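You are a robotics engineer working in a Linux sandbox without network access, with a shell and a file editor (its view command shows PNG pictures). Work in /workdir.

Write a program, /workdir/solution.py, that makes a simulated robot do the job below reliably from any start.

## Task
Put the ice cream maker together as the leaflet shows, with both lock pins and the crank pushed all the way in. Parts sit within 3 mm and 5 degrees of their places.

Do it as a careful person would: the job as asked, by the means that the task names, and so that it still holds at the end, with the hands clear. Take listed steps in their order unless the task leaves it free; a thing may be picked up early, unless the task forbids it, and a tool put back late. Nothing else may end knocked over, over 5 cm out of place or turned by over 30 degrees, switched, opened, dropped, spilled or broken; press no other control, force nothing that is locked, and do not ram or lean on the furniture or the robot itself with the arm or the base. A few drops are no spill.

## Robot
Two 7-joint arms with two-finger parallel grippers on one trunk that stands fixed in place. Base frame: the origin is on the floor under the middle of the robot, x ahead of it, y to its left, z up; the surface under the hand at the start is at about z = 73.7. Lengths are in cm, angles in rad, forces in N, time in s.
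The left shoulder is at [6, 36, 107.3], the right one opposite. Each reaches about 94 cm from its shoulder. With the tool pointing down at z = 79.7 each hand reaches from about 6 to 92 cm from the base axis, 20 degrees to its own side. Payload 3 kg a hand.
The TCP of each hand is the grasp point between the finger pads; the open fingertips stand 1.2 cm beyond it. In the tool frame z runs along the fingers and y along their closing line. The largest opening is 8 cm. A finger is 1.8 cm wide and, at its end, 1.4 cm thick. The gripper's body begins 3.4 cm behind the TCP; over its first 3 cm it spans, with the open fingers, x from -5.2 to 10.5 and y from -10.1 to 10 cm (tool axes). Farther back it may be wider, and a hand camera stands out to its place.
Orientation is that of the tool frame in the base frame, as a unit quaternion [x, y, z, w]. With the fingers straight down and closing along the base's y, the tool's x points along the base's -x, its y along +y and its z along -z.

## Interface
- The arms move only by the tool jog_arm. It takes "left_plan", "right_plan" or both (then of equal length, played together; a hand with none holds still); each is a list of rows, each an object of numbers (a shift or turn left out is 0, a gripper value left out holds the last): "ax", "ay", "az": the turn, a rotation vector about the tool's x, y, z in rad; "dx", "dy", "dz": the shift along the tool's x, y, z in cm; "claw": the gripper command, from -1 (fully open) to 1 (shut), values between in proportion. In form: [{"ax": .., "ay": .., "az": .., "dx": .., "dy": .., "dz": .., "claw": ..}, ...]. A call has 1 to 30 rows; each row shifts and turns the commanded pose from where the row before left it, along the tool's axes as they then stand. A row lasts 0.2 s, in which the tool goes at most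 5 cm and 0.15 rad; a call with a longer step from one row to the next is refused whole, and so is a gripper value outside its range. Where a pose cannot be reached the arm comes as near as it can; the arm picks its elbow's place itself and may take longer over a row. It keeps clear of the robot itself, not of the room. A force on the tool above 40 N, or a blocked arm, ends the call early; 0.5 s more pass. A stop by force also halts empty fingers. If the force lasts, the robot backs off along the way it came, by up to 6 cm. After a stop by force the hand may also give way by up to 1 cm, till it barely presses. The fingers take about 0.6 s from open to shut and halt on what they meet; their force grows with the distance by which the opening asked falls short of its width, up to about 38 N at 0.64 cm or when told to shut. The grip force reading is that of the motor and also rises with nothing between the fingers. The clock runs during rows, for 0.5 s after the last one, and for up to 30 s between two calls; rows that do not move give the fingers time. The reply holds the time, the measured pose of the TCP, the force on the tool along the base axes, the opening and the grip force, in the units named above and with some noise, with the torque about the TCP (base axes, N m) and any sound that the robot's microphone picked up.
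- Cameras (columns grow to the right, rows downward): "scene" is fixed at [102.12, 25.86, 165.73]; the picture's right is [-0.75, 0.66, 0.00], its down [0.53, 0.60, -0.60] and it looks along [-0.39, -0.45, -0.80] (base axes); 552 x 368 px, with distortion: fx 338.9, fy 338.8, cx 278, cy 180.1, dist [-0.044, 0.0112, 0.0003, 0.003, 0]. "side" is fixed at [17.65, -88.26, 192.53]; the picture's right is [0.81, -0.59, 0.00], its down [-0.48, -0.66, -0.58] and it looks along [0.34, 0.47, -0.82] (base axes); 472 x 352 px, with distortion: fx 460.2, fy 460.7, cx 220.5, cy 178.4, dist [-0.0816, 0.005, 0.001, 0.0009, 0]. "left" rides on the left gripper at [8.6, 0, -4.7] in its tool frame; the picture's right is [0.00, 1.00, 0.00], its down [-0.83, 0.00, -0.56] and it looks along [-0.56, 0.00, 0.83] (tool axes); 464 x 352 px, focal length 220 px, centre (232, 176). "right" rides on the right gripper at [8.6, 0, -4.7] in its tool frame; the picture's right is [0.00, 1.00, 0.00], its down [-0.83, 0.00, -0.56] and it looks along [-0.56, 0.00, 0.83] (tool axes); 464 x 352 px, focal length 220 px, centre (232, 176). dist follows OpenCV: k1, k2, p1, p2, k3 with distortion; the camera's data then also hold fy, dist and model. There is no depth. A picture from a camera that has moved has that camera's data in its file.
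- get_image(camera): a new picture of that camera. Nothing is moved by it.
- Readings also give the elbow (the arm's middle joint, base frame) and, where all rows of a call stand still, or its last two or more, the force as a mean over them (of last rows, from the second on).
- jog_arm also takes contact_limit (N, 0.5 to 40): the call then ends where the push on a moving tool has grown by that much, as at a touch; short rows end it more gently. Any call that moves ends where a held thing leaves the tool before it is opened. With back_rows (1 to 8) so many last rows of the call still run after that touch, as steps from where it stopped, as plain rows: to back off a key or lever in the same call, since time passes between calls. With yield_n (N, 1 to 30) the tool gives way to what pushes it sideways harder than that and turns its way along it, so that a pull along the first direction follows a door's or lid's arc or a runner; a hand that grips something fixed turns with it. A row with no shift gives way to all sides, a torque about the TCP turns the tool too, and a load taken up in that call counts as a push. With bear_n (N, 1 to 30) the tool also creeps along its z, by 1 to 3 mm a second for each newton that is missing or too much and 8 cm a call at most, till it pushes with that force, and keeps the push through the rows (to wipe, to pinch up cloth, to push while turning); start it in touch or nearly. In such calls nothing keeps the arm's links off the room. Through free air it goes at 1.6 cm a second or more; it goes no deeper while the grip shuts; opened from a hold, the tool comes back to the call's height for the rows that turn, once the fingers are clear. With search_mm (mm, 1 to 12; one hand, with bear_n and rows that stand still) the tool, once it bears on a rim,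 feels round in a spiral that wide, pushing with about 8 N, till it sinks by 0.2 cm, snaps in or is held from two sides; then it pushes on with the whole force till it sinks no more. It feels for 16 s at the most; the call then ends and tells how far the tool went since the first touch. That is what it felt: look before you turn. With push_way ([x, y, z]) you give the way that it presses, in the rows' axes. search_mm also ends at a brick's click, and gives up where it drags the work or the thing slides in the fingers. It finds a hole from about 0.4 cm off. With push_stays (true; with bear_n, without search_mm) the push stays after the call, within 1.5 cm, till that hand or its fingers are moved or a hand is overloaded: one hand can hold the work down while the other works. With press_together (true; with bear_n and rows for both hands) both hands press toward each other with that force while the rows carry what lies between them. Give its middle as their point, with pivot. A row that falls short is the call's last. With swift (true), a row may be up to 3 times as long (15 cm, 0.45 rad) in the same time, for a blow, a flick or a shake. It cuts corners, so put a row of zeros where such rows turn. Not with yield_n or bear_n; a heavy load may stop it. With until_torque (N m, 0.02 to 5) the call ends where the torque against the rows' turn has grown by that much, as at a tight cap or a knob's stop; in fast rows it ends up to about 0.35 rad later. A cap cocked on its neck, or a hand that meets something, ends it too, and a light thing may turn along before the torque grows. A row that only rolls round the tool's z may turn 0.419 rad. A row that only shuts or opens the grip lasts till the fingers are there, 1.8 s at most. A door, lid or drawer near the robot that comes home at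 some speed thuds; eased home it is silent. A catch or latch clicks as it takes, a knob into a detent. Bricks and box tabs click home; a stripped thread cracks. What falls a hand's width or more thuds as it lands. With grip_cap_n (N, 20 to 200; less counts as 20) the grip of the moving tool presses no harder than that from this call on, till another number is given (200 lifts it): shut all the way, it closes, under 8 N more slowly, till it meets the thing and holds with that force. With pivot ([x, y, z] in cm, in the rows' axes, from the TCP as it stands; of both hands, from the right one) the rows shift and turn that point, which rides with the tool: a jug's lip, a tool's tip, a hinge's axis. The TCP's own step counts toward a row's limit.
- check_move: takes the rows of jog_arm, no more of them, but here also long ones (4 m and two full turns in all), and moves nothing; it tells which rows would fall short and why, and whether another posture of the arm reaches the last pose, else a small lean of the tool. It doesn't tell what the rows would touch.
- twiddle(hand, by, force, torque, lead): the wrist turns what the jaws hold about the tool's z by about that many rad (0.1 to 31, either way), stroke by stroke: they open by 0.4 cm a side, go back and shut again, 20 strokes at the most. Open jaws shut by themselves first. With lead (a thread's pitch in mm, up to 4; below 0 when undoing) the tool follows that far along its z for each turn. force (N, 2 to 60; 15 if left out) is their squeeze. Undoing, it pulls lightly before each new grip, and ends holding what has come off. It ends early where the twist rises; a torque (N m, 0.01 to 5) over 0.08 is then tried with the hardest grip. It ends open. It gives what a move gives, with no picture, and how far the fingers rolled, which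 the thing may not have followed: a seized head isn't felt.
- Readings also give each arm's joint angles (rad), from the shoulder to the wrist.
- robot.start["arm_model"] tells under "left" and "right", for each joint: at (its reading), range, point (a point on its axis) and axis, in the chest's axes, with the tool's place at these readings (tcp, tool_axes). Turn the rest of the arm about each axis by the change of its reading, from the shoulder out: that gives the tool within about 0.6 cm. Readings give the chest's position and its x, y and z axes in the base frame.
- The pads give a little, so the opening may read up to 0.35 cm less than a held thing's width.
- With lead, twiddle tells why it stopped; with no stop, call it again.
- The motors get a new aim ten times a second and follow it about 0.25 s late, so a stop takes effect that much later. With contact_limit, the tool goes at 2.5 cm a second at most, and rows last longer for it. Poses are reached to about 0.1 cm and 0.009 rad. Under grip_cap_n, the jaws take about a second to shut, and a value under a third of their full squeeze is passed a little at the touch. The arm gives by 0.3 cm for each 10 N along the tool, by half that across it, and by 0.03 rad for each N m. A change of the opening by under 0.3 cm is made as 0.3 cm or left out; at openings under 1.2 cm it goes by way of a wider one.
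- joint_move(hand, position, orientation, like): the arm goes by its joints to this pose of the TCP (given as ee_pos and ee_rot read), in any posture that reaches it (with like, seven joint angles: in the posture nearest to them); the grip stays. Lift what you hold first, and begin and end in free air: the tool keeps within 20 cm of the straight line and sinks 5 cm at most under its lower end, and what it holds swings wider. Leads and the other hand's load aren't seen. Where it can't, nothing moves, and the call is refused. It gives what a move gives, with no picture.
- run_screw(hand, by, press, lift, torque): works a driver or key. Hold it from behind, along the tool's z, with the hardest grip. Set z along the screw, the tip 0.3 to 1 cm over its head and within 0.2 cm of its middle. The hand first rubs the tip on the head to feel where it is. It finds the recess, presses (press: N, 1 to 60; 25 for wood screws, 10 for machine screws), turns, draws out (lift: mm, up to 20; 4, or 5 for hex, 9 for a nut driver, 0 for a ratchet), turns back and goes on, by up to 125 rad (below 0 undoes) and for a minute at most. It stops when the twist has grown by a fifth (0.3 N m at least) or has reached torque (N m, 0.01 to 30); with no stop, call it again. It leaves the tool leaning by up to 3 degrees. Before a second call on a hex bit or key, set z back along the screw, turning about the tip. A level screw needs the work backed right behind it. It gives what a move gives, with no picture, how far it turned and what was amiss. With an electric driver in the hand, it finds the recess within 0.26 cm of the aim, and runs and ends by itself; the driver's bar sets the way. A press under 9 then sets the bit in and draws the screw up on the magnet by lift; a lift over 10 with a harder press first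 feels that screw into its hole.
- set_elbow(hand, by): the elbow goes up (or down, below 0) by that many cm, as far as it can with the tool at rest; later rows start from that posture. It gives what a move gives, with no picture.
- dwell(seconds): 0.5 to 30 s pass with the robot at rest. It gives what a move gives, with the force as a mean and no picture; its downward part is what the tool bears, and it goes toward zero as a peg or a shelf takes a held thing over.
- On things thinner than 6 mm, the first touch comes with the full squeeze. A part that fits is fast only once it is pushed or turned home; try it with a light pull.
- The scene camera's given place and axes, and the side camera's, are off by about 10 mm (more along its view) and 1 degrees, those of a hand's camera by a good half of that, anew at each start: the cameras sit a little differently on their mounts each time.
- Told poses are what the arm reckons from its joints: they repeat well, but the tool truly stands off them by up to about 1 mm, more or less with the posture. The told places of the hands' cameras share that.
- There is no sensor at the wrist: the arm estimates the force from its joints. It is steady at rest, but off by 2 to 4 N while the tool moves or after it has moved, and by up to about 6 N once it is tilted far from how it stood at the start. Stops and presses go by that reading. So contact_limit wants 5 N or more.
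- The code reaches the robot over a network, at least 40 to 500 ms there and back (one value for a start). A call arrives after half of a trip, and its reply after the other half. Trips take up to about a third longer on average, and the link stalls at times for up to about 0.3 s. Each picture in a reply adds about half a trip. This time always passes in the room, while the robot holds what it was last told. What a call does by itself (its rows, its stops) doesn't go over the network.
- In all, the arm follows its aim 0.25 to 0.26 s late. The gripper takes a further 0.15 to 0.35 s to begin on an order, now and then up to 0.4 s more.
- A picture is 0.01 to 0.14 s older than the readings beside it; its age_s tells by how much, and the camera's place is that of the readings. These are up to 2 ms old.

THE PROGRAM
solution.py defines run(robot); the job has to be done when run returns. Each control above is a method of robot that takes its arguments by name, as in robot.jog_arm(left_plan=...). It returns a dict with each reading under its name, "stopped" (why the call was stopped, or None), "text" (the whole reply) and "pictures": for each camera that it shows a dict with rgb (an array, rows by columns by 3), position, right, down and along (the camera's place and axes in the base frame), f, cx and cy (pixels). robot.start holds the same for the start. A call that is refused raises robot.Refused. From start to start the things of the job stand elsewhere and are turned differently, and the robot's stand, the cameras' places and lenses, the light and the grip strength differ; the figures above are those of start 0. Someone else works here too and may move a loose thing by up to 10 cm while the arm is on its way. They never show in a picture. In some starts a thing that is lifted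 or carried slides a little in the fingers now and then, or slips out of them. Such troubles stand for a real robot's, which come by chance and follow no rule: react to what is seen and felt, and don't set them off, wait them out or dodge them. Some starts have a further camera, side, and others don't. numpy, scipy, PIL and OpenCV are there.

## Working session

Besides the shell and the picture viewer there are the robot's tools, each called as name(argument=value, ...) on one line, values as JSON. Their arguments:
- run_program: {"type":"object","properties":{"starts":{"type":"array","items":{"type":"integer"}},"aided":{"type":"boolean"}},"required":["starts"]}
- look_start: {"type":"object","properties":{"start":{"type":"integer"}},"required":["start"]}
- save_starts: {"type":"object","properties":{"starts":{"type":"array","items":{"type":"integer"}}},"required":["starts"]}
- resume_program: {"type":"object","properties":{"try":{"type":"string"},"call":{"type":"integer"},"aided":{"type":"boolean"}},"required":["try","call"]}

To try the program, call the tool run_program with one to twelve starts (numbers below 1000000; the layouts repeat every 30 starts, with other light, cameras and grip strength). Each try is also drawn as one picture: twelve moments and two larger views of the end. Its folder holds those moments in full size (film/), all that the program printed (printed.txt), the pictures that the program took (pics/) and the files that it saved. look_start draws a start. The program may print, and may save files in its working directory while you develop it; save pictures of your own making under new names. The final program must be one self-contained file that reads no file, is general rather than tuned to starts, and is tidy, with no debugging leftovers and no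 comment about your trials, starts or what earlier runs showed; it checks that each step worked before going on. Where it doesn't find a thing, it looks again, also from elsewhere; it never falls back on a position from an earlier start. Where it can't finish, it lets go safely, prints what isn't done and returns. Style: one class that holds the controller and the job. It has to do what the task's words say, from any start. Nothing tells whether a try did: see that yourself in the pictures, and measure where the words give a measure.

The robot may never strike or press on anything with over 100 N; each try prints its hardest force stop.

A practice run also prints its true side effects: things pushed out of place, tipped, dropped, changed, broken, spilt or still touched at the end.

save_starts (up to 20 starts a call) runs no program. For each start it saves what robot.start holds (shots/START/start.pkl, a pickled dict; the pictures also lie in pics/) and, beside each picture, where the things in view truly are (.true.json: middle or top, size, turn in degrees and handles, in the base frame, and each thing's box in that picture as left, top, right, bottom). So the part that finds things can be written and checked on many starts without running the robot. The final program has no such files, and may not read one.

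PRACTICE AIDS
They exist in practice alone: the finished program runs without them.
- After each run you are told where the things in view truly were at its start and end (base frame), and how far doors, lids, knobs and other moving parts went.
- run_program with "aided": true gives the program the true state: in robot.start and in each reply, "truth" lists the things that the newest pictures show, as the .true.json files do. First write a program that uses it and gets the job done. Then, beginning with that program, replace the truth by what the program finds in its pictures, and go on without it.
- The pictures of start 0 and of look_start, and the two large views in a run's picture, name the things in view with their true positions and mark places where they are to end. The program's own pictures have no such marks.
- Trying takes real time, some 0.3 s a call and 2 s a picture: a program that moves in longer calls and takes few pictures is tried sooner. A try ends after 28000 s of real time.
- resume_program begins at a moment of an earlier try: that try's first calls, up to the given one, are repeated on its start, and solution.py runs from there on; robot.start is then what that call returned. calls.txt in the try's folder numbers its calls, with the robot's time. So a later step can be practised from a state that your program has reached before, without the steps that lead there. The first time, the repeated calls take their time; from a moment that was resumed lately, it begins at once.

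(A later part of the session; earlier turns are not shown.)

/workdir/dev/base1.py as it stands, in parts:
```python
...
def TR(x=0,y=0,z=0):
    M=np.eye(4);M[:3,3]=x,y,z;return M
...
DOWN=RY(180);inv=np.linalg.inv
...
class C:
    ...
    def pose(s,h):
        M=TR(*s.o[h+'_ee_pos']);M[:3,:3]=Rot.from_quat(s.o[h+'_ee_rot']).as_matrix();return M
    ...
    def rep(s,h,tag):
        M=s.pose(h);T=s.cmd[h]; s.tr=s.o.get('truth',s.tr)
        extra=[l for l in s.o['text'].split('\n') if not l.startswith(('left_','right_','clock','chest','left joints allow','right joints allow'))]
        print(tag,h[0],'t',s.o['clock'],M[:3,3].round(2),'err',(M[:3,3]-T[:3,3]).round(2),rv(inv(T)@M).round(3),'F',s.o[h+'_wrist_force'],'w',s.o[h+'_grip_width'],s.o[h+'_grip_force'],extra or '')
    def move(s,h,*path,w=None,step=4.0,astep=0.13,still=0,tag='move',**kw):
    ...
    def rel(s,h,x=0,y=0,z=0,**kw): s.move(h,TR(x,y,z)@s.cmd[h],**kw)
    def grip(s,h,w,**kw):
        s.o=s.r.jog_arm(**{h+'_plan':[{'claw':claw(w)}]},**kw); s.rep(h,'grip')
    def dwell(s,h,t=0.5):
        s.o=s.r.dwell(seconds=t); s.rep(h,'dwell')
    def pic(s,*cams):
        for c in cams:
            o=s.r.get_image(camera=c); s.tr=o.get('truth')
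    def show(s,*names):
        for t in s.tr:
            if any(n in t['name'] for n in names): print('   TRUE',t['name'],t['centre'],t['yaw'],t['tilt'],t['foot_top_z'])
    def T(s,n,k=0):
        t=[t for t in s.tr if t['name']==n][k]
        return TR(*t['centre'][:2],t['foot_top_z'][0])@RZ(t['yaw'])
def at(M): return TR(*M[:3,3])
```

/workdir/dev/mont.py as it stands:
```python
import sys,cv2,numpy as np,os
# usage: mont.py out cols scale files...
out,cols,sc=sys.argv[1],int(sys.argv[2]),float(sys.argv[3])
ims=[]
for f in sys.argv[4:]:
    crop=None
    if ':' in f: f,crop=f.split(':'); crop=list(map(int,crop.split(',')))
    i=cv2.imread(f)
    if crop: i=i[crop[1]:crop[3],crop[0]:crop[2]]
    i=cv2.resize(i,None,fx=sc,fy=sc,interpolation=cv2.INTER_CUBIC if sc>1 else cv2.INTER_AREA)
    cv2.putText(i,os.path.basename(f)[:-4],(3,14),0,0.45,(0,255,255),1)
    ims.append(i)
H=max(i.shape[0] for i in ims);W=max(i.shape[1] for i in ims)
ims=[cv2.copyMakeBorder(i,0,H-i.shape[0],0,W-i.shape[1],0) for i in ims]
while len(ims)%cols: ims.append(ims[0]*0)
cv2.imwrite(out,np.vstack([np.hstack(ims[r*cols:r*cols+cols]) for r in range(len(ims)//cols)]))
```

```bash
cd /workdir; cat $(ls -d runs/*start29 | tail -1)/printed.txt | cut -c1-330 | head -110
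```

```text
move l t 2.0 [76.   10.7  98.47] err [-0.05 -0.05  0.07] [-0.004 -0.     0.003] F [-1.6, 1.1, -0.6] w 4.0 0.1 
dwell l t 3.2 [75.96 10.72 98.46] err [-0.09 -0.03  0.06] [-0.002 -0.002  0.005] F [-0.4, 1.3, -0.3] w 4.0 0.0 
dwell l t 4.5 [75.96 10.72 98.45] err [-0.09 -0.03  0.05] [-0.002 -0.002  0.005] F [-0.3, 1.1, -0.4] w 4.0 0.0 
dwell l t 5.7 [75.96 10.72 98.45] err [-0.09 -0.03  0.05] [-0.002 -0.002  0.005] F [-0.3, 1.1, -0.2] w 4.0 0.0 
dwell l t 6.9 [75.96 10.72 98.45] err [-0.09 -0.03  0.05] [-0.002 -0.002  0.005] F [-0.3, 1.3, -0.2] w 4.0 0.0 
move l t 8.8 [76.05 10.77 86.48] err [0.   0.02 0.08] [-0.002 -0.002  0.005] F [0.1, 0.5, 0.1] w 4.0 0.1 
grip l t 10.3 [75.99 10.71 86.46] err [-0.06 -0.04  0.06] [0.016 0.    0.011] F [-2.8, 2.0, -0.2] w 0.99 35.2 
   TRUE ice cream tub [76.3, 3.6, 82.4] 155.0 0 [74.8, 90.0]
move l t 12.1 [76.04 10.73 87.36] err [-0.01 -0.02 -0.04] [0.012 0.006 0.003] F [-1.7, -1.3, -3.5] w 0.87 35.5 
   TRUE ice cream tub [76.4, 3.9, 82.8] 156.0 4 [74.5, 91.2]
move l t 14.1 [76.19 10.95 86.82] err [0.14 0.2  0.42] [ 0.022 -0.004  0.005] F [-4.2, 5.8, 6.6] w 0.93 35.3 
   TRUE ice cream tub [76.6, 3.9, 82.6] 156.0 1 [74.7, 90.4]
move l t 22.1 [59.98  0.13 86.43] err [0.08 0.03 0.03] [ 0.021 -0.001  0.005] F [-1.7, 1.8, -0.6] w 0.96 35.2 
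   TRUE ice cream tub [66.1, 3.5, 82.4] -88.0 0 [74.8, 90.1]
grip l t 23.4 [59.95  0.12 86.44] err [0.05 0.02 0.04] [0.004 0.002 0.003] F [-1.4, 1.6, -0.1] w 4.06 0.2 
move l t 25.0 [ 59.84   0.07 100.46] err [-0.06 -0.03  0.06] [0.005 0.004 0.003] F [1.7, 2.1, -0.7] w 4.06 0.1 
   TRUE ice cream tub [66.0, 3.5, 82.4] -88.0 0 [74.8, 90.0]
move l t 29.0 [ 61.36  44.94 100.29] err [ 0.06 -0.01  0.09] [-0.002 -0.002  0.004] F [-0.4, 3.0, 0.2] w 4.06 0.1 
move l t 31.3 [61.34 44.99 85.2 ] err [0.04 0.04 0.  ] [-0.004 -0.004  0.004] F [-0.8, 1.6, 0.7] w 4.06 0.0 
grip l t 32.9 [61.35 44.95 85.22] err [0.05 0.   0.02] [ 0.002 -0.006  0.004] F [-0.4, 1.4, 0.8] w 0.38 35.1 
   TRUE cream can [61.4, 41.1, 80.8] 110.0 0 [75.4, 86.2]
move l t 35.2 [ 61.32  44.94 102.24] err [ 0.02 -0.01  0.04] [-0.002 -0.002  0.004] F [0.2, 0.9, -1.6] w 0.38 34.3 
   TRUE cream can [61.3, 41.2, 97.8] 110.0 1 [92.3, 103.2]
move l t 38.2 [ 66.03   7.32 101.63] err [ 0.03 -0.03  0.03] [-0.004 -0.002  0.004] F [0.0, 3.7, -3.2] w 0.38 35.1 
   TRUE ice cream tub [66.0, 3.5, 82.4] -88.0 0 [74.8, 90.0]
   TRUE cream can [66.0, 3.4, 97.1] 110.0 1 [91.7, 102.6]
   TRUE ice cream maker leaflet [103.7, 1.4, 88.1] -79.0 0 [74.8, 101.3]
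move l t 40.5 [65.94  7.29 89.61] err [-0.06 -0.06  0.01] [-0.002 -0.002  0.004] F [0.9, -0.2, -0.5] w 0.38 34.8 
move l t 43.9 [66.04  7.41 86.52] err [0.04 0.06 1.92] [-0.004 -0.002  0.004] F [-2.4, 2.2, 0.6] w 0.38 34.7 ["stopped in row 13 (left hand): the force on the tool changed by as much as was asked; the commanded pose now lies on the row's line, as far along as the tool got"]
   TRUE ice cream tub [66.0, 3.5, 82.4] -88.0 0 [74.8, 90.0]
   TRUE cream can [66.0, 3.6, 82.1] 110.0 1 [76.6, 87.5]
   TRUE ice cream maker leaflet [103.7, 1.4, 88.1] -79.0 0 [74.8, 101.3]
grip l t 45.3 [65.92  7.09 86.55] err [-0.12 -0.32  0.03] [-0.002  0.     0.002] F [-3.3, -2.5, 0.4] w 1.94 0.1 
move l t 46.8 [ 66.     7.37 101.59] err [-0.04 -0.04  0.07] [ 0.002 -0.    -0.   ] F [-0.7, 2.7, 1.5] w 1.97 0.1 
   TRUE ice cream tub [65.9, 3.7, 82.4] -89.0 0 [74.8, 90.0]
   TRUE cream can [66.1, 3.6, 81.4] 109.0 0 [76.0, 86.8]
   TRUE ice cream maker leaflet [103.7, 1.4, 88.1] -79.0 0 [74.8, 101.3]
move l t 48.8 [ 63.9   27.27 100.35] err [-0.1   0.07 -0.05] [ 0.004 -0.004 -0.002] F [-0.3, 0.2, 0.3] w 3.97 0.1 
move l t 50.7 [63.94 27.21 88.35] err [-0.06  0.01 -0.05] [-0.    -0.002 -0.002] F [0.8, -0.2, -0.3] w 3.97 0.0 
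grip l t 52.0 [63.91 27.16 88.34] err [-0.09 -0.04 -0.06] [ 0.004  0.002 -0.002] F [0.1, 1.0, 0.0] w 0.81 34.7 
   TRUE dasher [64.0, 27.1, 82.5] -87.0 0 [75.4, 89.6]
move l t 54.4 [ 63.89  27.2  105.32] err [-0.11  0.   -0.08] [ 0.004  0.002 -0.002] F [-0.7, -0.6, -0.8] w 0.81 34.4 
   TRUE dasher [64.0, 27.2, 99.5] -87.0 0 [92.4, 106.6]
move l t 56.6 [ 66.05   3.5  104.8 ] err [0.05 0.   0.  ] [ 0.002  0.002 -0.002] F [-0.5, 2.6, -1.2] w 0.81 35.2 
   TRUE dasher [66.1, 3.4, 98.9] -87.0 0 [91.8, 106.1]
move l t 58.2 [65.98  3.52 98.77] err [-0.02  0.02 -0.03] [ 0.004  0.002 -0.002] F [-0.8, -0.1, 1.0] w 0.81 35.0 
move l t 64.3 [65.97  3.48 89.32] err [-0.03 -0.02  1.52] [ 0.002  0.004 -0.002] F [-0.6, 2.0, 1.0] w 0.81 35.0 ["stopped in row 27 (left hand): the force on the tool changed by as much as was asked; the commanded pose now lies on the row's line, as far along as the tool got"]
   TRUE ice cream tub [65.9, 3.7, 82.4] -89.0 0 [74.8, 90.0]
   TRUE cream can [66.0, 3.6, 81.4] 110.0 0 [76.0, 86.8]
   TRUE dasher [66.1, 3.5, 83.5] -86.0 0 [76.4, 90.6]
   TRUE ice cream maker leaflet [103.7, 1.4, 88.1] -79.0 0 [74.8, 101.3]
grip l t 66.0 [65.97  3.49 89.32] err [0.   0.01 0.  ] [-0. -0.  0.] F [-0.5, 1.7, 0.8] w 2.99 0.0 
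move l t 67.3 [ 65.88   3.52 101.32] err [-0.09  0.04  0.  ] [ 0.002 -0.006  0.   ] F [0.1, 0.5, 0.5] w 2.99 0.1 
   TRUE ice cream tub [65.9, 3.7, 82.4] -89.0 0 [74.8, 90.0]
   TRUE cream can [66.0, 3.6, 81.4] 110.0 0 [76.0, 86.8]
   TRUE dasher [66.1, 3.5, 83.5] -86.0 0 [76.4, 90.6]
   TRUE ice cream maker leaflet [103.7, 1.4, 88.1] -79.0 0 [74.8, 101.3]
move l t 70.2 [78.47 36.97 99.68] err [-0.03 -0.03 -0.02] [ 0.004 -0.002 -0.002] F [-1.2, -0.5, -1.0] w 4.99 0.2 
move l t 73.2 [78.58 36.94 77.77] err [ 0.08 -0.06  0.07] [ 0.002 -0.004 -0.002] F [-1.5, -1.5, 5.0] w 4.99 0.1 
grip l t 75.0 [78.55 36.92 77.79] err [ 0.05 -0.08  0.09] [ 0.002 -0.004 -0.002] F [-0.9, -0.9, 4.3] w 2.32 35.1 
   TRUE can cover [78.5, 36.9, 76.6] -11.0 0 [75.4, 77.9]
move l t 77.3 [78.44 37.   97.64] err [-0.06  0.   -0.06] [ 0.002 -0.004 -0.002] F [0.3, 2.7, -0.9] w 2.32 34.8 
   TRUE can cover [78.4, 36.9, 96.5] -11.0 0 [95.2, 97.7]
move l t 81.0 [65.98  3.52 97.05] err [-0.02  0.02 -0.05] [-0.    -0.002 -0.002] F [0.9, 0.3, -0.3] w 2.32 35.7 
   TRUE can cover [65.9, 3.5, 95.9] -11.0 0 [94.7, 97.2]
move l t 83.1 [65.99  3.54 93.59] err [-0.01  0.04 -0.01] [-0.    -0.002 -0.002] F [-1.0, -0.6, 0.5] w 2.32 34.6 
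move l t 87.8 [66.    3.51 88.38] err [0.   0.01 2.28] [-0.    -0.002 -0.002] F [0.7, 0.2, 2.6] w 2.32 35.4 ["stopped in row 20 (left hand): the force on the tool changed by as much as was asked; the commanded pose now lies on the row's line, as far along as the tool got"]
   TRUE ice cream tub [65.9, 3.7, 82.4] -89.0 0 [74.8, 90.0]
   TRUE cream can [66.0, 3.5, 81.4] 110.0 0 [76.0, 86.8]
   TRUE dasher [66.0, 3.5, 83.5] -86.0 0 [76.4, 90.6]
   TRUE can cover [65.9, 3.5, 87.2] -11.0 0 [86.0, 88.5]
   TRUE ice cream maker leaflet [103.7, 1.4, 88.1] -79.0 0 [74.8, 101.3]
grip l t 89.5 [66.    3.51 88.38] err [0. 0. 0.] [ 0. -0. -0.] F [0.7, -0.6, 2.4] w 4.03 0.0 
move l t 90.8 [ 65.98   3.47 100.38] err [-0.02 -0.04  0.  ] [-0.002 -0.002  0.   ] F [-0.8, 1.9, -0.4] w 4.03 0.0 
   TRUE ice cream tub [65.9, 3.7, 82.4] -89.0 0 [74.8, 90.0]
   TRUE cream can [66.0, 3.5, 81.4] 110.0 0 [76.0, 86.8]
   TRUE dasher [66.0, 3.5, 83.5] -86.0 0 [76.4, 90.6]
   TRUE can cover [65.9, 3.5, 87.2] -10.0 0 [86.0, 88.5]
   TRUE ice cream maker leaflet [103.7, 1.4, 88.1] -79.0 0 [74.8, 101.3]
move l t 93.2 [ 78.5   28.01 100.67] err [ 0.   -0.09 -0.08] [ 0.002  0.    -0.   ] F [-0.3, -0.7, 1.7] w 7.02 0.0 
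move l t 95.7 [ 78.57  28.08 100.71] err [ 0.07 -0.02 -0.04] [ 0.    -0.004 -0.004] F [-0.9, -0.9, -0.3] w 7.02 0.0 
move l t 98.9 [78.6  28.01 76.71] err [ 0.1  -0.09 -0.04] [ 0.001 -0.002 -0.   ] F [-2.4, 0.5, 1.2] w 7.02 0.1 
grip l t 100.4 [78.59 27.96 76.71] err [ 0.09 -0.14 -0.04] [ 0.001 -0.002 -0.   ] F [-2.1, 0.4, 0.9] w 0.0 26.3 
   TRUE drive gear [81.6, 33.4, 76.0] -85.0 0 [75.4, 76.6]
move l t 102.7 [78.53 28.06 96.73] err [ 0.03 -0.04 -0.02] [ 0.001 -0.002 -0.   ] F [-0.5, -0.7, -0.3] w 0.0 25.6 
   TRUE drive gear [81.6, 33.4, 76.0] -85.0 0 [75.4, 76.6]
move l t 105.6 [65.98  3.44 96.16] err [-0.02 -0.06  0.01] [ 0.002 -0.004  0.006] F [-0.2, 0.3, -0.6] w 0.0 25.9 
   TRUE drive gear [81.6, 33.4, 76.0] -85.0 0 [75.4, 76.6]
move l t 107.0 [66.02  3.49 92.58] err [ 0.02 -0.01 -0.07] [ 0.006 -0.004  0.004] F [0.0, 0.8, 1.7] w 0.0 26.1 
move l t 109.0 [66.08  3.46 91.78] err [ 0.08 -0.04  3.63] [ 0.008 -0.008  0.004] F [-0.8, 1.7, 0.9] w 0.0 25.6 ["stopped in row 6 (left hand): the force on the tool changed by as much as was asked; the commanded pose now lies on the row's line, as far along as the tool got"]
   TRUE ice cream tub [65.9, 3.7, 82.4] -89.0 0 [74.8, 90.0]
   TRUE cream can [66.0, 3.5, 81.4] 110.0 0 [76.0, 86.8]
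   TRUE dasher [65.9, 3.5, 83.5] -86.0 0 [76.4, 90.6]
   TRUE can cover [66.0, 3.5, 87.2] -10.0 0 [86.0, 88.5]
   TRUE drive gear [81.6, 33.4, 76.0] -85.0 0 [75.4, 76.6]
   TRUE ice cream maker leaflet [103.7, 1.4, 88.1] -79.0 0 [74.8, 101.3]
grip l t 111.0 [65.99  3.52 91.78] err [-0.09  0.06  0.  ] [-0.008  0.004  0.   ] F [-1.5, 0.6, -0.5] w 6.0 0.1 
move l t 112.5 [ 66.     3.42 103.79] err [-0.08 -0.04  0.01] [-0.008  0.004  0.   ] F [-1.5, -1.0, -1.1] w 6.0 0.1 
   TRUE ice cream tub [65.9, 3.7, 82.4] -89.0 0 [74.8, 90.0]
   TRUE cream can [66.0, 3.5, 81.4] 110.0 0 [76.0, 86.8]
   TRUE dasher [66.0, 3.5, 83.5] -86.0 0 [76.4, 90.6]
   TRUE can cover [66.0, 3.5, 87.2] -10.0 0 [86.0, 88.5]
   TRUE drive gear [81.6, 33.4, 76.0] -85.0 0 [75.4, 76.6]
   TRUE ice cream maker leaflet [103.7, 1.4, 88.1] -79.0 0 [74.8, 101.3]
move l t 115.3 [ 54.89  34.91 105.18] err [-0.11 -0.09  0.18] [0.    0.002 0.   ] F [-1.7, 0.3, 1.6] w 6.0 0.0 
```

```bash
cd /workdir; sed -i "s/if any(n in t\['name'\] for n in names)/if 'leaflet' not in t['name'] and any(n in t['name'] for n in names)/; s/extra or '')/[e[:75] for e in extra] or '')/" dev/base1.py; cat dev/base1.py > solution.py; cat >> solution.py <<'E'
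def run(robot):
    c=C(robot);L='left';R='right'
    c.dwell(L); c.pic('scene'); 
    tub=c.T('ice cream tub'); ge=at(c.T('drive gear')); fr=c.T('gear frame'); pins=[c.T('lock pin',k)@TR(0,-0.8,0.8) for k in (0,1)]
    tub[:2,3]=[65.95,3.6]
    G=TR(0,0,1.35)@DOWN
    c.move(L,TR(z=24)@ge@G,w=7); c.move(L,ge@G,step=2); c.grip(L,0); c.show('drive'); c.rel(L,z=20,still=3); c.pic(L); c.show('drive')
    t2=TR(66,3.5,74.8)
    c.move(L,TR(z=20)@t2@G); c.pic(L); c.move(L,TR(z=16.5)@t2@G,step=2); c.pic(L); c.move(L,TR(z=12)@t2@G,step=0.3,contact_limit=8); c.show('drive')
    c.grip(L,6); c.rel(L,z=8); c.pic(L); c.show('drive')
    c.move(L,TR(55,35,105)@DOWN)
    G=TR(0,0,4.0)@RZ(180)@DOWN
    c.move(R,TR(z=15)@fr@G,w=7); c.move(R,TR(z=0.3)@fr@G,step=2); c.grip(R,0); c.pic(R); c.show('frame'); c.rel(R,z=20,still=3); c.pic(R); c.show('frame')
    c.move(R,TR(z=20)@tub@G); c.pic(R); c.move(R,TR(z=16)@tub@G,step=2); c.pic(R); c.show('frame','tub'); c.move(R,TR(z=12)@tub@G,step=0.3,contact_limit=10); c.show('frame','tub')
    c.grip(R,6); c.rel(R,z=10); c.pic(R); c.show('frame','tub')
    G=TR(0,-1.05,0.5)@RZ(90)@DOWN
    c.move(R,TR(z=25)@pins[0]@G,w=3.5); c.move(R,pins[0]@G,step=2); c.grip(R,0); c.pic(R); c.show('pin'); c.rel(R,z=15,still=3); c.pic(R); c.show('pin')
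    S=tub@TR(8.1,-1.75,13.9)
    c.move(R,S@TR(0,-6,2)@G); c.move(R,S@TR(0,-4,0)@G,step=1,still=2); c.pic(R); c.show('pin','tub')
E
cp solution.py dev/exp2.py; tail -22 runs/007_start29/calls.txt | head -8
```

```text
49 87.8 s jog_arm
50 88.0 s get_image
51 89.5 s jog_arm
52 90.8 s jog_arm
53 91.0 s get_image
54 93.2 s jog_arm
55 95.7 s jog_arm
56 98.9 s jog_arm
```

resume_program(try="007_start29", call=68, aided=true)

```text
start 29: the program ran to its end; ended at 175 s after 39 calls; force stops 0; side effects: icecream pin0 is still touched; picture: runs/008_start29/film.png
truly, at the start (base frame, cm): ice cream tub middle [76.3, 3.5, 82.4], turned 154.0 degrees; cream can middle [61.3, 41.1, 80.8], turned 108.0 degrees; dasher middle [64.0, 27.2, 82.5], turned -87.0 degrees; can cover middle [78.5, 37.0, 76.6], turned -11.0 degrees; drive gear middle [78.5, 28.1, 76.0], turned -87.0 degrees; gear frame middle [78.4, -35.3, 78.0], turned -95.0 degrees; lock pin middle [62.7, -20.6, 76.2], turned -88.0 degrees; lock pin middle [62.9, -26.5, 76.2], turned -88.0 degrees; hand crank middle [67.9, -31.2, 76.4], turned -88.0 degrees; can tray middle [71.2, 34.2, 76.2], turned -87.0 degrees; gear tray middle [71.7, -28.7, 75.5], turned -88.0 degrees
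truly, at the end (base frame, cm): ice cream tub middle [65.9, 3.7, 82.4], turned -89.0 degrees; cream can middle [66.0, 3.5, 81.4], turned 110.0 degrees; dasher middle [66.0, 3.5, 83.5], turned -86.0 degrees; can cover middle [66.0, 3.5, 87.2], turned -10.0 degrees; drive gear middle [66.1, 3.6, 89.1], turned -84.0 degrees; gear frame middle [65.9, 3.6, 90.5], turned -89.0 degrees; lock pin middle [61.2, -4.6, 88.6], turned -88.0 degrees; lock pin middle [62.9, -26.6, 76.2], turned -88.0 degrees; hand crank middle [67.9, -31.2, 76.4], turned -88.0 degrees; gear tray middle [71.7, -28.8, 75.5], turned -88.0 degrees; can tray middle [71.2, 34.1, 76.2], turned -87.0 degrees; ice cream maker leaflet middle [103.7, 1.4, 88.1], turned -79.0 degrees
002  0.002] F [-2.1, 1.2, 1.9] w 6.99 0.0 
grip r t 145.8 [ 78.4  -35.27  79.09] err [ 0.    0.03 -0.01] [ 0.001 -0.001  0.002] F [-1.8, 0.8, 1.1] w 4.09 34.5 
   TRUE gear frame [78.4, -35.3, 78.0] -95.0 2 [74.8, 81.3]
move r t 148.5 [ 78.4  -35.29  99.09] err [ 0.    0.01 -0.01] [ 0.001 -0.001  0.002] F [-1.7, 0.2, -1.8] w 4.09 34.6 
   TRUE gear frame [78.4, -35.3, 98.0] -95.0 2 [94.8, 101.3]
move r t 151.7 [65.97  3.59 98.73] err [ 0.02 -0.01 -0.07] [ 0.001 -0.004 -0.002] F [-2.0, -0.3, -2.5] w 4.09 35.3 
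move r t 153.2 [65.94  3.62 94.82] err [-0.01  0.02  0.02] [ 0.001 -0.007 -0.004] F [-1.8, 1.2, -2.1] w 4.09 34.8 
   TRUE ice cream tub [65.9, 3.7, 82.4] -89.0 0 [74.8, 90.0]
   TRUE gear frame [65.9, 3.6, 93.7] -89.0 2 [90.4, 97.0]
move r t 157.0 [65.94  3.64 91.52] err [-0.01  0.04  0.72] [ 0.    -0.003 -0.002] F [-3.0, 1.5, 0.4] w 4.09 35.2 ['stopped in row 14 (right hand): the force on the tool changed by as much as']
   TRUE ice cream tub [65.9, 3.7, 82.4] -89.0 0 [74.8, 90.0]
   TRUE gear frame [65.9, 3.6, 90.5] -89.0 0 [87.6, 93.4]
grip r t 158.3 [65.95  3.64 91.53] err [0.01 0.   0.01] [-0.  0. -0.] F [-3.5, 1.7, 3.5] w 6.0 0.1 
move r t 159.6 [ 65.94   3.59 101.48] err [ 0.   -0.05 -0.04] [-0.003 -0.     0.   ] F [-2.3, 1.3, -0.8] w 6.0 0.1 
   TRUE ice cream tub [65.9, 3.7, 82.4] -89.0 0 [74.8, 90.0]
   TRUE gear frame [65.9, 3.6, 90.5] -89.0 0 [87.6, 93.4]
move r t 163.2 [ 60.79 -20.67 101.75] err [-0.06 -0.01  0.05] [ 0.    -0.002  0.005] F [-1.7, 1.6, -0.3] w 3.51 0.0 
move r t 166.6 [ 60.83 -20.69  76.83] err [-0.02 -0.03  0.13] [ 0.002 -0.002  0.001] F [-1.0, 2.4, 1.7] w 3.51 0.1 
grip r t 167.9 [ 60.82 -20.72  76.83] err [-0.03 -0.06  0.13] [ 0.002 -0.002  0.001] F [-1.4, 2.8, 1.0] w 1.48 35.1 
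   TRUE lock pin [62.7, -20.6, 76.2] -87.0 0 [75.4, 77.0]
   TRUE lock pin [62.9, -26.6, 76.2] -88.0 0 [75.4, 77.0]
move r t 170.3 [ 60.85 -20.7   91.83] err [-0.   -0.04  0.13] [ 0.002 -0.002  0.001] F [-1.4, 1.6, 0.1] w 1.48 34.7 
   TRUE lock pin [62.8, -20.6, 91.2] -87.0 0 [90.4, 92.0]
   TRUE lock pin [62.9, -26.6, 76.2] -88.0 1 [75.4, 77.0]
move r t 172.7 [57.26 -4.62 91.28] err [-0.03  0.03  0.08] [ 0.004 -0.002 -0.003] F [-3.0, -0.7, 0.0] w 1.48 34.6 
move r t 174.4 [59.34 -4.64 89.26] err [ 0.05 -0.02  0.06] [ 0.002 -0.002 -0.001] F [-3.7, 0.9, 1.4] w 1.48 34.9 
   TRUE ice cream tub [65.9, 3.7, 82.4] -89.0 0 [74.8, 90.0]
   TRUE lock pin [61.2, -4.6, 88.6] -88.0 0 [87.8, 89.4]
   TRUE lock pin [62.9, -26.6, 76.2] -88.0 1 [75.4, 77.0]
```

```bash
cd /workdir; d=$(ls -d runs/* | tail -1); echo $d; cat $d/printed.txt | cut -c1-230 | head -36; ls $d/pics/*png
```

```text
runs/008_start29
dwell l t 116.5 [ 54.89  34.89 105.19] err [ 0.01  0.   -0.01] [-0.004  0.002 -0.002] F [-1.5, 0.6, 1.7] w 6.0 0.2 
move l t 119.1 [ 81.64  33.57 100.67] err [ 0.04  0.17 -0.08] [-0.006  0.006 -0.002] F [-0.9, 0.0, 0.8] w 7.02 0.1 
move l t 122.3 [81.57 33.61 76.68] err [-0.03  0.21 -0.07] [-0.004  0.006 -0.002] F [-1.8, 1.5, 1.7] w 7.02 0.0 
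grip l t 123.6 [81.51 33.7  76.67] err [-0.09  0.3  -0.08] [-0.004  0.004 -0.002] F [-0.7, 1.6, -0.7] w 4.12 34.9 
   TRUE drive gear [81.5, 33.6, 76.0] -84.0 0 [75.4, 76.6]
move l t 125.9 [81.6  33.56 96.64] err [ 0.    0.16 -0.11] [-0.006  0.004 -0.002] F [-0.6, 0.2, -1.8] w 4.12 35.3 
   TRUE drive gear [81.6, 33.5, 96.0] -84.0 0 [95.4, 96.6]
move l t 128.8 [66.17  3.7  95.92] err [ 0.17  0.2  -0.23] [-0.008  0.004 -0.002] F [-0.1, 1.1, 1.1] w 4.12 34.6 
move l t 130.2 [66.2   3.68 92.46] err [ 0.2   0.18 -0.19] [-0.006  0.004 -0.002] F [-0.5, -0.8, -0.2] w 4.12 35.3 
move l t 133.5 [66.15  3.68 89.74] err [0.15 0.18 1.59] [-0.006  0.004 -0.002] F [-0.3, 0.9, 3.3] w 4.12 34.5 ['stopped in row 11 (left hand): the force on the tool changed by as much as ']
   TRUE drive gear [66.1, 3.6, 89.1] -84.0 0 [88.5, 89.7]
grip l t 134.6 [66.15  3.68 89.75] err [0.   0.   0.01] [ 0. -0. -0.] F [-0.2, 0.7, 3.0] w 6.03 0.0 
move l t 135.7 [66.09  3.63 97.73] err [-0.06 -0.05 -0.01] [ 0. -0. -0.] F [-2.6, 1.1, 0.0] w 6.03 0.0 
   TRUE drive gear [66.1, 3.6, 89.1] -84.0 0 [88.5, 89.7]
move l t 138.5 [ 54.83  35.   104.95] err [-0.17  0.   -0.05] [ 0.004 -0.002  0.002] F [-1.6, -0.5, 2.0] w 6.03 0.1 
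move r t 141.7 [ 78.41 -35.33  93.85] err [ 0.01 -0.03  0.05] [ 0.001 -0.001 -0.001] F [-2.6, 0.5, 1.2] w 6.99 0.0 
move r t 144.0 [ 78.42 -35.28  79.1 ] err [0.02 0.02 0.  ] [ 0.004 -0.002  0.002] F [-2.1, 1.2, 1.9] w 6.99 0.0 
grip r t 145.8 [ 78.4  -35.27  79.09] err [ 0.    0.03 -0.01] [ 0.001 -0.001  0.002] F [-1.8, 0.8, 1.1] w 4.09 34.5 
   TRUE gear frame [78.4, -35.3, 78.0] -95.0 2 [74.8, 81.3]
move r t 148.5 [ 78.4  -35.29  99.09] err [ 0.    0.01 -0.01] [ 0.001 -0.001  0.002] F [-1.7, 0.2, -1.8] w 4.09 34.6 
   TRUE gear frame [78.4, -35.3, 98.0] -95.0 2 [94.8, 101.3]
move r t 151.7 [65.97  3.59 98.73] err [ 0.02 -0.01 -0.07] [ 0.001 -0.004 -0.002] F [-2.0, -0.3, -2.5] w 4.09 35.3 
move r t 153.2 [65.94  3.62 94.82] err [-0.01  0.02  0.02] [ 0.001 -0.007 -0.004] F [-1.8, 1.2, -2.1] w 4.09 34.8 
   TRUE ice cream tub [65.9, 3.7, 82.4] -89.0 0 [74.8, 90.0]
   TRUE gear frame [65.9, 3.6, 93.7] -89.0 2 [90.4, 97.0]
move r t 157.0 [65.94  3.64 91.52] err [-0.01  0.04  0.72] [ 0.    -0.003 -0.002] F [-3.0, 1.5, 0.4] w 4.09 35.2 ['stopped in row 14 (right hand): the force on the tool changed by as much as']
   TRUE ice cream tub [65.9, 3.7, 82.4] -89.0 0 [74.8, 90.0]
   TRUE gear frame [65.9, 3.6, 90.5] -89.0 0 [87.6, 93.4]
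grip r t 158.3 [65.95  3.64 91.53] err [0.01 0.   0.01] [-0.  0. -0.] F [-3.5, 1.7, 3.5] w 6.0 0.1 
move r t 159.6 [ 65.94   3.59 101.48] err [ 0.   -0.05 -0.04] [-0.003 -0.     0.   ] F [-2.3, 1.3, -0.8] w 6.0 0.1 
   TRUE ice cream tub [65.9, 3.7, 82.4] -89.0 0 [74.8, 90.0]
   TRUE gear frame [65.9, 3.6, 90.5] -89.0 0 [87.6, 93.4]
move r t 163.2 [ 60.79 -20.67 101.75] err [-0.06 -0.01  0.05] [ 0.    -0.002  0.005] F [-1.7, 1.6, -0.3] w 3.51 0.0 
move r t 166.6 [ 60.83 -20.69  76.83] err [-0.02 -0.03  0.13] [ 0.002 -0.002  0.001] F [-1.0, 2.4, 1.7] w 3.51 0.1 
grip r t 167.9 [ 60.82 -20.72  76.83] err [-0.03 -0.06  0.13] [ 0.002 -0.002  0.001] F [-1.4, 2.8, 1.0] w 1.48 35.1 
   TRUE lock pin [62.7, -20.6, 76.2] -87.0 0 [75.4, 77.0]
runs/008_start29/pics/089_scene.png
runs/008_start29/pics/095_left.png
runs/008_start29/pics/097_left.png
runs/008_start29/pics/100_left.png
runs/008_start29/pics/104_left.png
runs/008_start29/pics/111_right.png
runs/008_start29/pics/113_right.png
runs/008_start29/pics/115_right.png
runs/008_start29/pics/117_right.png
runs/008_start29/pics/122_right.png
runs/008_start29/pics/127_right.png
runs/008_start29/pics/129_right.png
runs/008_start29/pics/132_right.png
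```

```bash
cd /workdir; cat dev/base1.py > solution.py; cat >> solution.py <<'E'
def run(robot):
    c=C(robot);L='left';R='right'
    c.dwell(R); c.pic('scene'); 
    tub=c.T('ice cream tub'); pin=c.T('lock pin',1)@TR(0,-0.8,0.8); cr=c.T('hand crank')@TR(1.4,3.85,1.0)
    c.rel(R,0,0.12,0.07)
    for i in range(9):
        c.move(R,c.cmd[R]@TR(-0.5),step=0.15,still=3,contact_limit=12); print([(t['centre'],t['yaw'],t['tilt']) for t in c.tr if t['name'] in('lock pin','ice cream tub')][:2])
        if i in(1,5): c.pic(R)
    c.pic(R)
    c.grip(R,3); c.move(R,c.cmd[R]@TR(3),c.cmd[R]@TR(3,0,-6)); c.pic(R,'scene'); c.show('tub','pin')
E
tail -1 runs/008_start29/calls.txt
```

```text
107 174.7 s get_image
```

resume_program(try="008_start29", call=107, aided=true)

```text
start 29: the program ran to its end; ended at 201 s after 19 calls; force stops 0; side effects: none; picture: runs/009_start29/film.png
truly, at the start (base frame, cm): ice cream tub middle [76.3, 3.5, 82.4], turned 154.0 degrees; cream can middle [61.3, 41.1, 80.8], turned 108.0 degrees; dasher middle [64.0, 27.2, 82.5], turned -87.0 degrees; can cover middle [78.5, 37.0, 76.6], turned -11.0 degrees; drive gear middle [78.5, 28.1, 76.0], turned -87.0 degrees; gear frame middle [78.4, -35.3, 78.0], turned -95.0 degrees; lock pin middle [62.7, -20.6, 76.2], turned -88.0 degrees; lock pin middle [62.9, -26.5, 76.2], turned -88.0 degrees; hand crank middle [67.9, -31.2, 76.4], turned -88.0 degrees; can tray middle [71.2, 34.2, 76.2], turned -87.0 degrees; gear tray middle [71.7, -28.7, 75.5], turned -88.0 degrees
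truly, at the end (base frame, cm): ice cream tub middle [66.5, 3.5, 82.4], turned -83.0 degrees; cream can middle [66.6, 3.3, 81.4], turned 115.0 degrees; dasher middle [66.6, 3.3, 83.5], turned -81.0 degrees; can cover middle [66.6, 3.3, 87.2], turned -4.0 degrees; drive gear middle [66.6, 3.4, 89.1], turned -79.0 degrees; gear frame middle [66.5, 3.4, 90.5], turned -83.0 degrees; lock pin middle [65.5, -4.7, 88.8], turned -88.0 degrees; lock pin middle [62.9, -26.6, 76.2], turned -88.0 degrees; hand crank middle [67.9, -31.2, 76.4], turned -88.0 degrees; gear tray middle [71.7, -28.8, 75.5], turned -88.0 degrees; can tray middle [71.2, 34.1, 76.2], turned -87.0 degrees; ice cream maker leaflet middle [103.7, 1.4, 88.1], turned -79.0 degrees
dwell r t 176.0 [59.32 -4.65 89.26] err [0.   0.   0.01] [-0.  0.  0.] F [-3.7, 0.8, 1.3] w 1.48 35.3 
move r t 177.2 [59.34 -4.51 89.38] err [0.02 0.02 0.06] [ 0.002  0.002 -0.   ] F [-1.1, 1.8, 0.2] w 1.48 34.9 
move r t 179.3 [59.84 -4.5  89.31] err [ 0.02  0.02 -0.01] [-0.  0.  0.] F [-0.5, 1.0, 0.2] w 1.48 34.6 
[([65.9, 3.7, 82.4], -89.0, 0), ([61.8, -4.5, 88.7], -88.0, 0)]
move r t 181.4 [60.37 -4.53 89.34] err [ 0.05 -0.02  0.02] [-0.  0.  0.] F [-2.3, 0.8, -0.1] w 1.48 34.9 
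[([65.9, 3.7, 82.4], -89.0, 0), ([62.3, -4.5, 88.7], -88.0, 0)]
move r t 183.9 [60.77 -4.52 89.37] err [-0.05 -0.02  0.05] [ 0.002  0.002 -0.   ] F [-7.2, 1.6, 1.3] w 1.48 34.5 
[([65.9, 3.7, 82.4], -89.0, 0), ([62.7, -4.5, 88.8], -88.0, 0)]
move r t 186.0 [61.31 -4.52 89.39] err [-0.01 -0.03  0.07] [ 0.002  0.002 -0.   ] F [-7.2, 0.0, 0.9] w 1.48 34.9 
[([66.0, 3.7, 82.4], -88.0, 0), ([63.2, -4.5, 88.8], -89.0, 0)]
move r t 188.1 [61.78 -4.5  89.35] err [-0.04 -0.02  0.03] [0.002 0.    0.002] F [-7.0, 0.9, 2.6] w 1.48 34.7 
[([66.0, 3.7, 82.4], -88.0, 0), ([63.7, -4.5, 88.7], -89.0, 0)]
move r t 190.2 [62.28 -4.51 89.37] err [-0.04 -0.03  0.04] [0.002 0.002 0.002] F [-5.8, 1.2, 0.8] w 1.48 34.8 
[([66.1, 3.7, 82.4], -88.0, 0), ([64.2, -4.5, 88.8], -89.0, 0)]
move r t 192.7 [62.82 -4.51 89.38] err [ 0.   -0.04  0.05] [-0.     0.002 -0.   ] F [-6.9, -2.1, 0.6] w 1.48 34.9 
[([66.2, 3.7, 82.4], -86.0, 0), ([64.7, -4.5, 88.8], -89.0, 0)]
move r t 194.8 [63.32 -4.59 89.44] err [ 0.   -0.13  0.11] [-0.006 -0.006 -0.01 ] F [-9.7, -5.3, 6.0] w 1.48 35.0 
[([66.4, 3.6, 82.4], -85.0, 0), ([65.3, -4.5, 88.8], -88.0, 1)]
move r t 196.9 [63.88 -4.59 89.63] err [ 0.06 -0.14  0.3 ] [-0.006 -0.01  -0.01 ] F [-10.6, -6.1, 7.3] w 1.48 35.5 
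[([66.7, 3.6, 82.6], -84.0, 1), ([65.8, -4.5, 89.0], -88.0, 1)]
grip r t 199.4 [63.64 -4.69 89.44] err [-0.18 -0.24  0.11] [-0.012 -0.016 -0.026] F [-6.5, -1.7, 0.5] w 2.96 0.0 
move r t 200.7 [60.92 -4.47 95.36] err [0.11 0.02 0.04] [ 0.    -0.002  0.   ] F [-0.6, 0.6, -0.4] w 2.96 0.0 
   TRUE ice cream tub [66.5, 3.5, 82.4] -83.0 0 [74.8, 90.0]
   TRUE lock pin [65.5, -4.7, 88.8] -88.0 2 [87.9, 89.7]
   TRUE lock pin [62.9, -26.6, 76.2] -88.0 1 [75.4, 77.0]
```

```bash
cd /workdir; a=($(ls runs/007_start29/pics/*left.png)); b=runs/008_start29/pics; f=($(ls runs/009_start29/pics/*right.png)); python3 dev/mont.py tmp/a.png 4 1.0 ${a[2]} ${a[4]} ${a[6]} ${a[8]} ${a[10]} ${a[12]} $b/100_left.png $b/104_left.png $b/117_right.png $b/122_right.png $b/132_right.png ${f[-1]}
```

```text
(no output)
```

View /workdir/tmp/a.png

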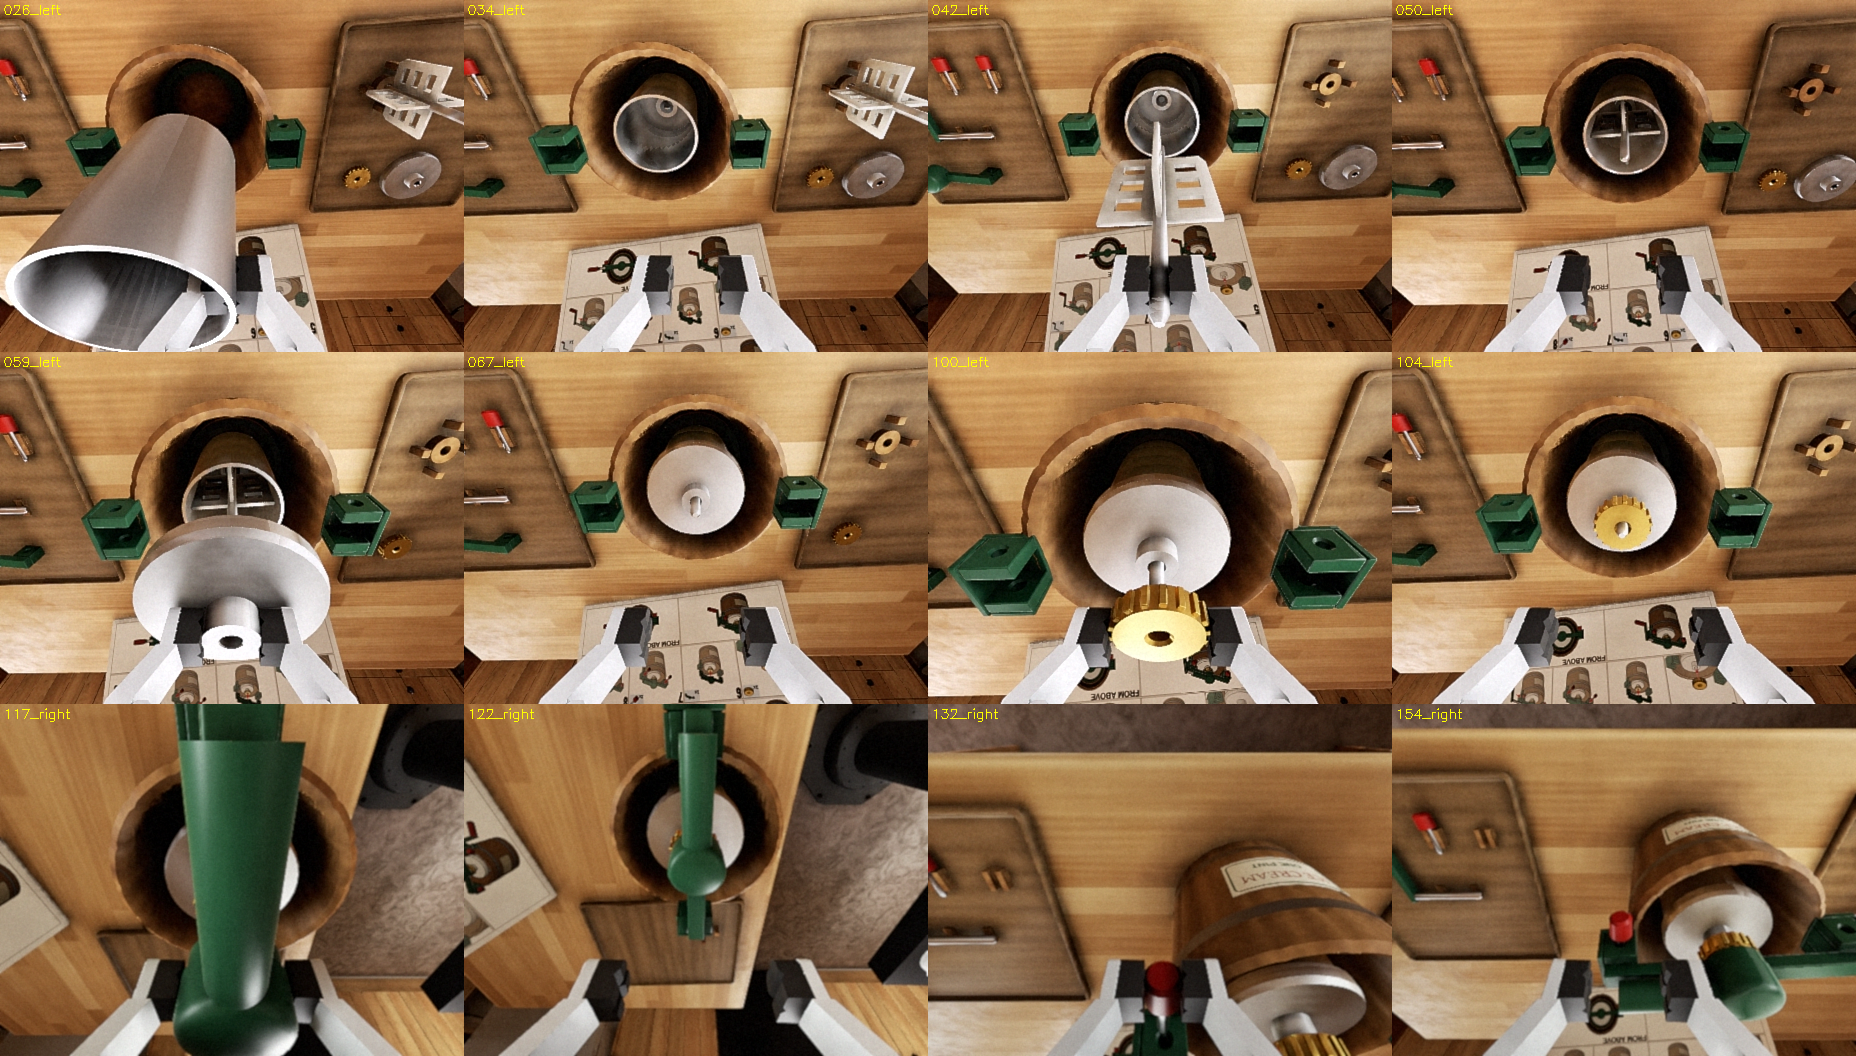

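```bash
cd /workdir; cat dev/base1.py > solution.py; cat >> solution.py <<'E'
def run(robot):
    c=C(robot);L='left';R='right'
    c.dwell(R); c.pic('scene'); 
    tub=c.T('ice cream tub'); cr=c.T('hand crank')@TR(1.4,3.85,1.0)
    c.move(R,TR(55,-8,105)@DOWN,w=8)
    c.move(L,TR(55,14,112)@RZ(-90)@RY(-50)@DOWN,w=8); c.pic(L)
    c.move(R,TR(55,-8,105)@RZ(-90)@DOWN); c.pic(L)
    c.move(L,TR(60,25,105)@RZ(-90)@RY(-30)@DOWN,w=0)
    G=TR(0.35,-1.7,0.4)@RZ(90)@DOWN
    c.move(R,TR(z=25)@cr@G,w=3.5); c.move(R,cr@G,step=2); c.grip(R,0); c.pic(R); c.show('crank'); c.rel(R,z=20,still=3); c.pic(R); c.show('crank')
    S=tub@TR(8.3+8.9,0,17.25)
    c.move(R,S@TR(3,0,2)@G); c.move(R,S@TR(0.7,0,0)@G,step=1,still=2); c.pic(R); c.show('crank','tub')
    B=tub@TR(-9.8,0,14.0)@RY(-45)@DOWN@TR(0,0,-1.6)
    c.move(L,B@TR(0,0,-4)); c.move(L,B@TR(0,0,-0.5),step=0.5,contact_limit=6);c.pic(L)
    for i in range(12):
        c.move(R,S@TR(-0.7*i,0,0)@G,step=0.2,still=3,contact_limit=20); print([(t['centre'],t['yaw'],t['tilt']) for t in c.tr if t['name'] in('hand crank','ice cream tub')][:2])
        if c.o['stopped'] or np.linalg.norm(c.o['right_wrist_force'])>30: break
    c.pic(R,L)
    c.move(R,c.pose(R),still=2)
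    c.grip(R,3); c.show('crank'); c.rel(R,z=8); c.show('crank'); c.dwell(R,3); c.pic(R,'scene'); c.show('tub','crank')
E
tail -1 runs/009_start29/calls.txt
```

```text
126 201.2 s get_image
```

resume_program(try="009_start29", call=126, aided=true)

```text
start 29: the program ran to its end; ended at 267 s after 40 calls; force stops 1, the hardest at 49 N; side effects: icecream tub is still touched; picture: runs/010_start29/film.png
truly, at the start (base frame, cm): ice cream tub middle [76.3, 3.5, 82.4], turned 154.0 degrees; cream can middle [61.3, 41.1, 80.8], turned 108.0 degrees; dasher middle [64.0, 27.2, 82.5], turned -87.0 degrees; can cover middle [78.5, 37.0, 76.6], turned -11.0 degrees; drive gear middle [78.5, 28.1, 76.0], turned -87.0 degrees; gear frame middle [78.4, -35.3, 78.0], turned -95.0 degrees; lock pin middle [62.7, -20.6, 76.2], turned -88.0 degrees; lock pin middle [62.9, -26.5, 76.2], turned -88.0 degrees; hand crank middle [67.9, -31.2, 76.4], turned -88.0 degrees; can tray middle [71.2, 34.2, 76.2], turned -87.0 degrees; gear tray middle [71.7, -28.7, 75.5], turned -88.0 degrees
truly, at the end (base frame, cm): ice cream tub middle [66.9, 3.6, 82.4], turned -81.0 degrees; cream can middle [67.0, 3.5, 81.4], turned 118.0 degrees; can cover middle [67.0, 3.5, 87.2], turned -2.0 degrees; drive gear middle [67.0, 3.6, 89.1], turned -76.0 degrees; gear frame middle [67.0, 3.7, 90.5], turned -81.0 degrees; lock pin middle [66.3, -4.6, 88.8], turned -82.0 degrees; lock pin middle [62.9, -26.6, 76.2], turned -88.0 degrees; hand crank middle [67.3, -5.8, 88.2], turned -81.0 degrees; can tray middle [71.2, 34.1, 76.2], turned -87.0 degrees; gear tray middle [71.7, -28.8, 75.5], turned -88.0 degrees; ice cream maker leaflet middle [103.7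, 1.4, 88.1], turned -79.0 degrees
] w 0.75 34.9 ['stops so far: 1, the hardest at 49 N']
[([66.7, 3.6, 82.4], -82.0, 0), ([64.6, -10.2, 91.7], -84.0, 2)]
move r t 245.4 [ 66.78 -11.03  92.54] err [ 0.26 -0.38  0.09] [-0.     0.002  0.01 ] F [-0.7, -8.7, 3.8] w 0.75 34.9 ['stops so far: 1, the hardest at 49 N']
[([66.7, 3.6, 82.4], -82.0, 0), ([64.6, -9.6, 91.7], -84.0, 2)]
move r t 247.5 [ 66.7  -10.46  92.65] err [ 0.26 -0.5   0.2 ] [0.004 0.    0.01 ] F [-0.8, -13.0, 4.7] w 0.75 35.2 ['stops so far: 1, the hardest at 49 N']
[([66.7, 3.7, 82.5], -82.0, 1), ([64.5, -9.0, 91.9], -84.0, 2)]
move r t 249.7 [66.52 -9.56 92.52] err [ 0.17 -0.3   0.07] [0.004 0.004 0.008] F [-0.6, -8.6, 2.0] w 0.75 34.3 ['stops so far: 1, the hardest at 49 N']
[([66.7, 3.7, 82.4], -82.0, 0), ([64.3, -8.1, 91.7], -83.0, 2)]
move r t 251.8 [66.51 -8.86 92.57] err [ 0.24 -0.29  0.12] [0.004 0.002 0.006] F [-0.7, -9.3, 3.4] w 0.75 35.3 ['stops so far: 1, the hardest at 49 N']
[([66.7, 3.7, 82.4], -82.0, 0), ([64.3, -7.4, 91.8], -83.0, 2)]
move r t 253.9 [66.41 -8.13 92.63] err [ 0.23 -0.26  0.18] [0.006 0.    0.006] F [-2.8, -9.4, 4.4] w 0.75 34.8 ['stops so far: 1, the hardest at 49 N']
[([66.7, 3.7, 82.4], -82.0, 0), ([64.2, -6.7, 91.8], -83.0, 2)]
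move r t 256.0 [66.38 -7.51 92.61] err [ 0.28 -0.33  0.16] [0.006 0.    0.004] F [-1.1, -10.5, 5.8] w 0.75 34.9 ['stops so far: 1, the hardest at 49 N']
[([66.7, 3.7, 82.4], -82.0, 0), ([64.2, -6.1, 91.8], -83.0, 2)]
move r t 258.2 [66.31 -6.85 92.6 ] err [ 0.3  -0.37  0.15] [ 0.006 -0.002  0.01 ] F [-0.1, -13.4, 3.7] w 0.75 35.0 ['stops so far: 1, the hardest at 49 N']
[([66.8, 4.4, 82.4], -83.0, 0), ([64.1, -5.4, 91.8], -83.0, 2)]
move r t 260.1 [66.36 -6.86 92.59] err [ 0.05 -0.01 -0.01] [-0.    -0.    -0.004] F [-2.7, -6.5, 1.7] w 0.75 34.9 ['stops so far: 1, the hardest at 49 N']
grip r t 261.5 [66.39 -6.56 92.5 ] err [ 0.08  0.29 -0.1 ] [0.004 0.004 0.002] F [-0.3, 0.2, 0.0] w 2.96 0.0 ['stops so far: 1, the hardest at 49 N']
   TRUE hand crank [67.2, -5.8, 88.3] -81.0 71 [83.4, 93.1]
move r t 262.6 [ 66.38  -6.56 100.5 ] err [ 0.07  0.29 -0.1 ] [0.004 0.004 0.002] F [-1.9, 1.7, 1.4] w 2.96 0.2 ['stops so far: 1, the hardest at 49 N']
   TRUE hand crank [67.2, -5.8, 88.3] -81.0 71 [83.4, 93.1]
dwell r t 266.3 [ 66.39  -6.55 100.5 ] err [ 0.08  0.3  -0.1 ] [0.002 0.002 0.002] F [-2.1, 1.7, 2.0] w 2.96 0.1 ['stops so far: 1, the hardest at 49 N']
   TRUE ice cream tub [66.9, 3.6, 82.4] -81.0 0 [74.8, 90.0]
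   TRUE hand crank [67.3, -5.8, 88.2] -81.0 72 [83.4, 93.1]
```

```bash
cd /workdir; d=$(ls -d runs/* | tail -1); a=($(ls $d/pics/*left.png)); f=($(ls $d/pics/*right.png)); python3 dev/mont.py tmp/a.png 3 1.2 ${a[0]} ${a[1]} ${a[3]} ${f[2]} ${f[3]} ${f[4]}
```

```text
(no output)
```

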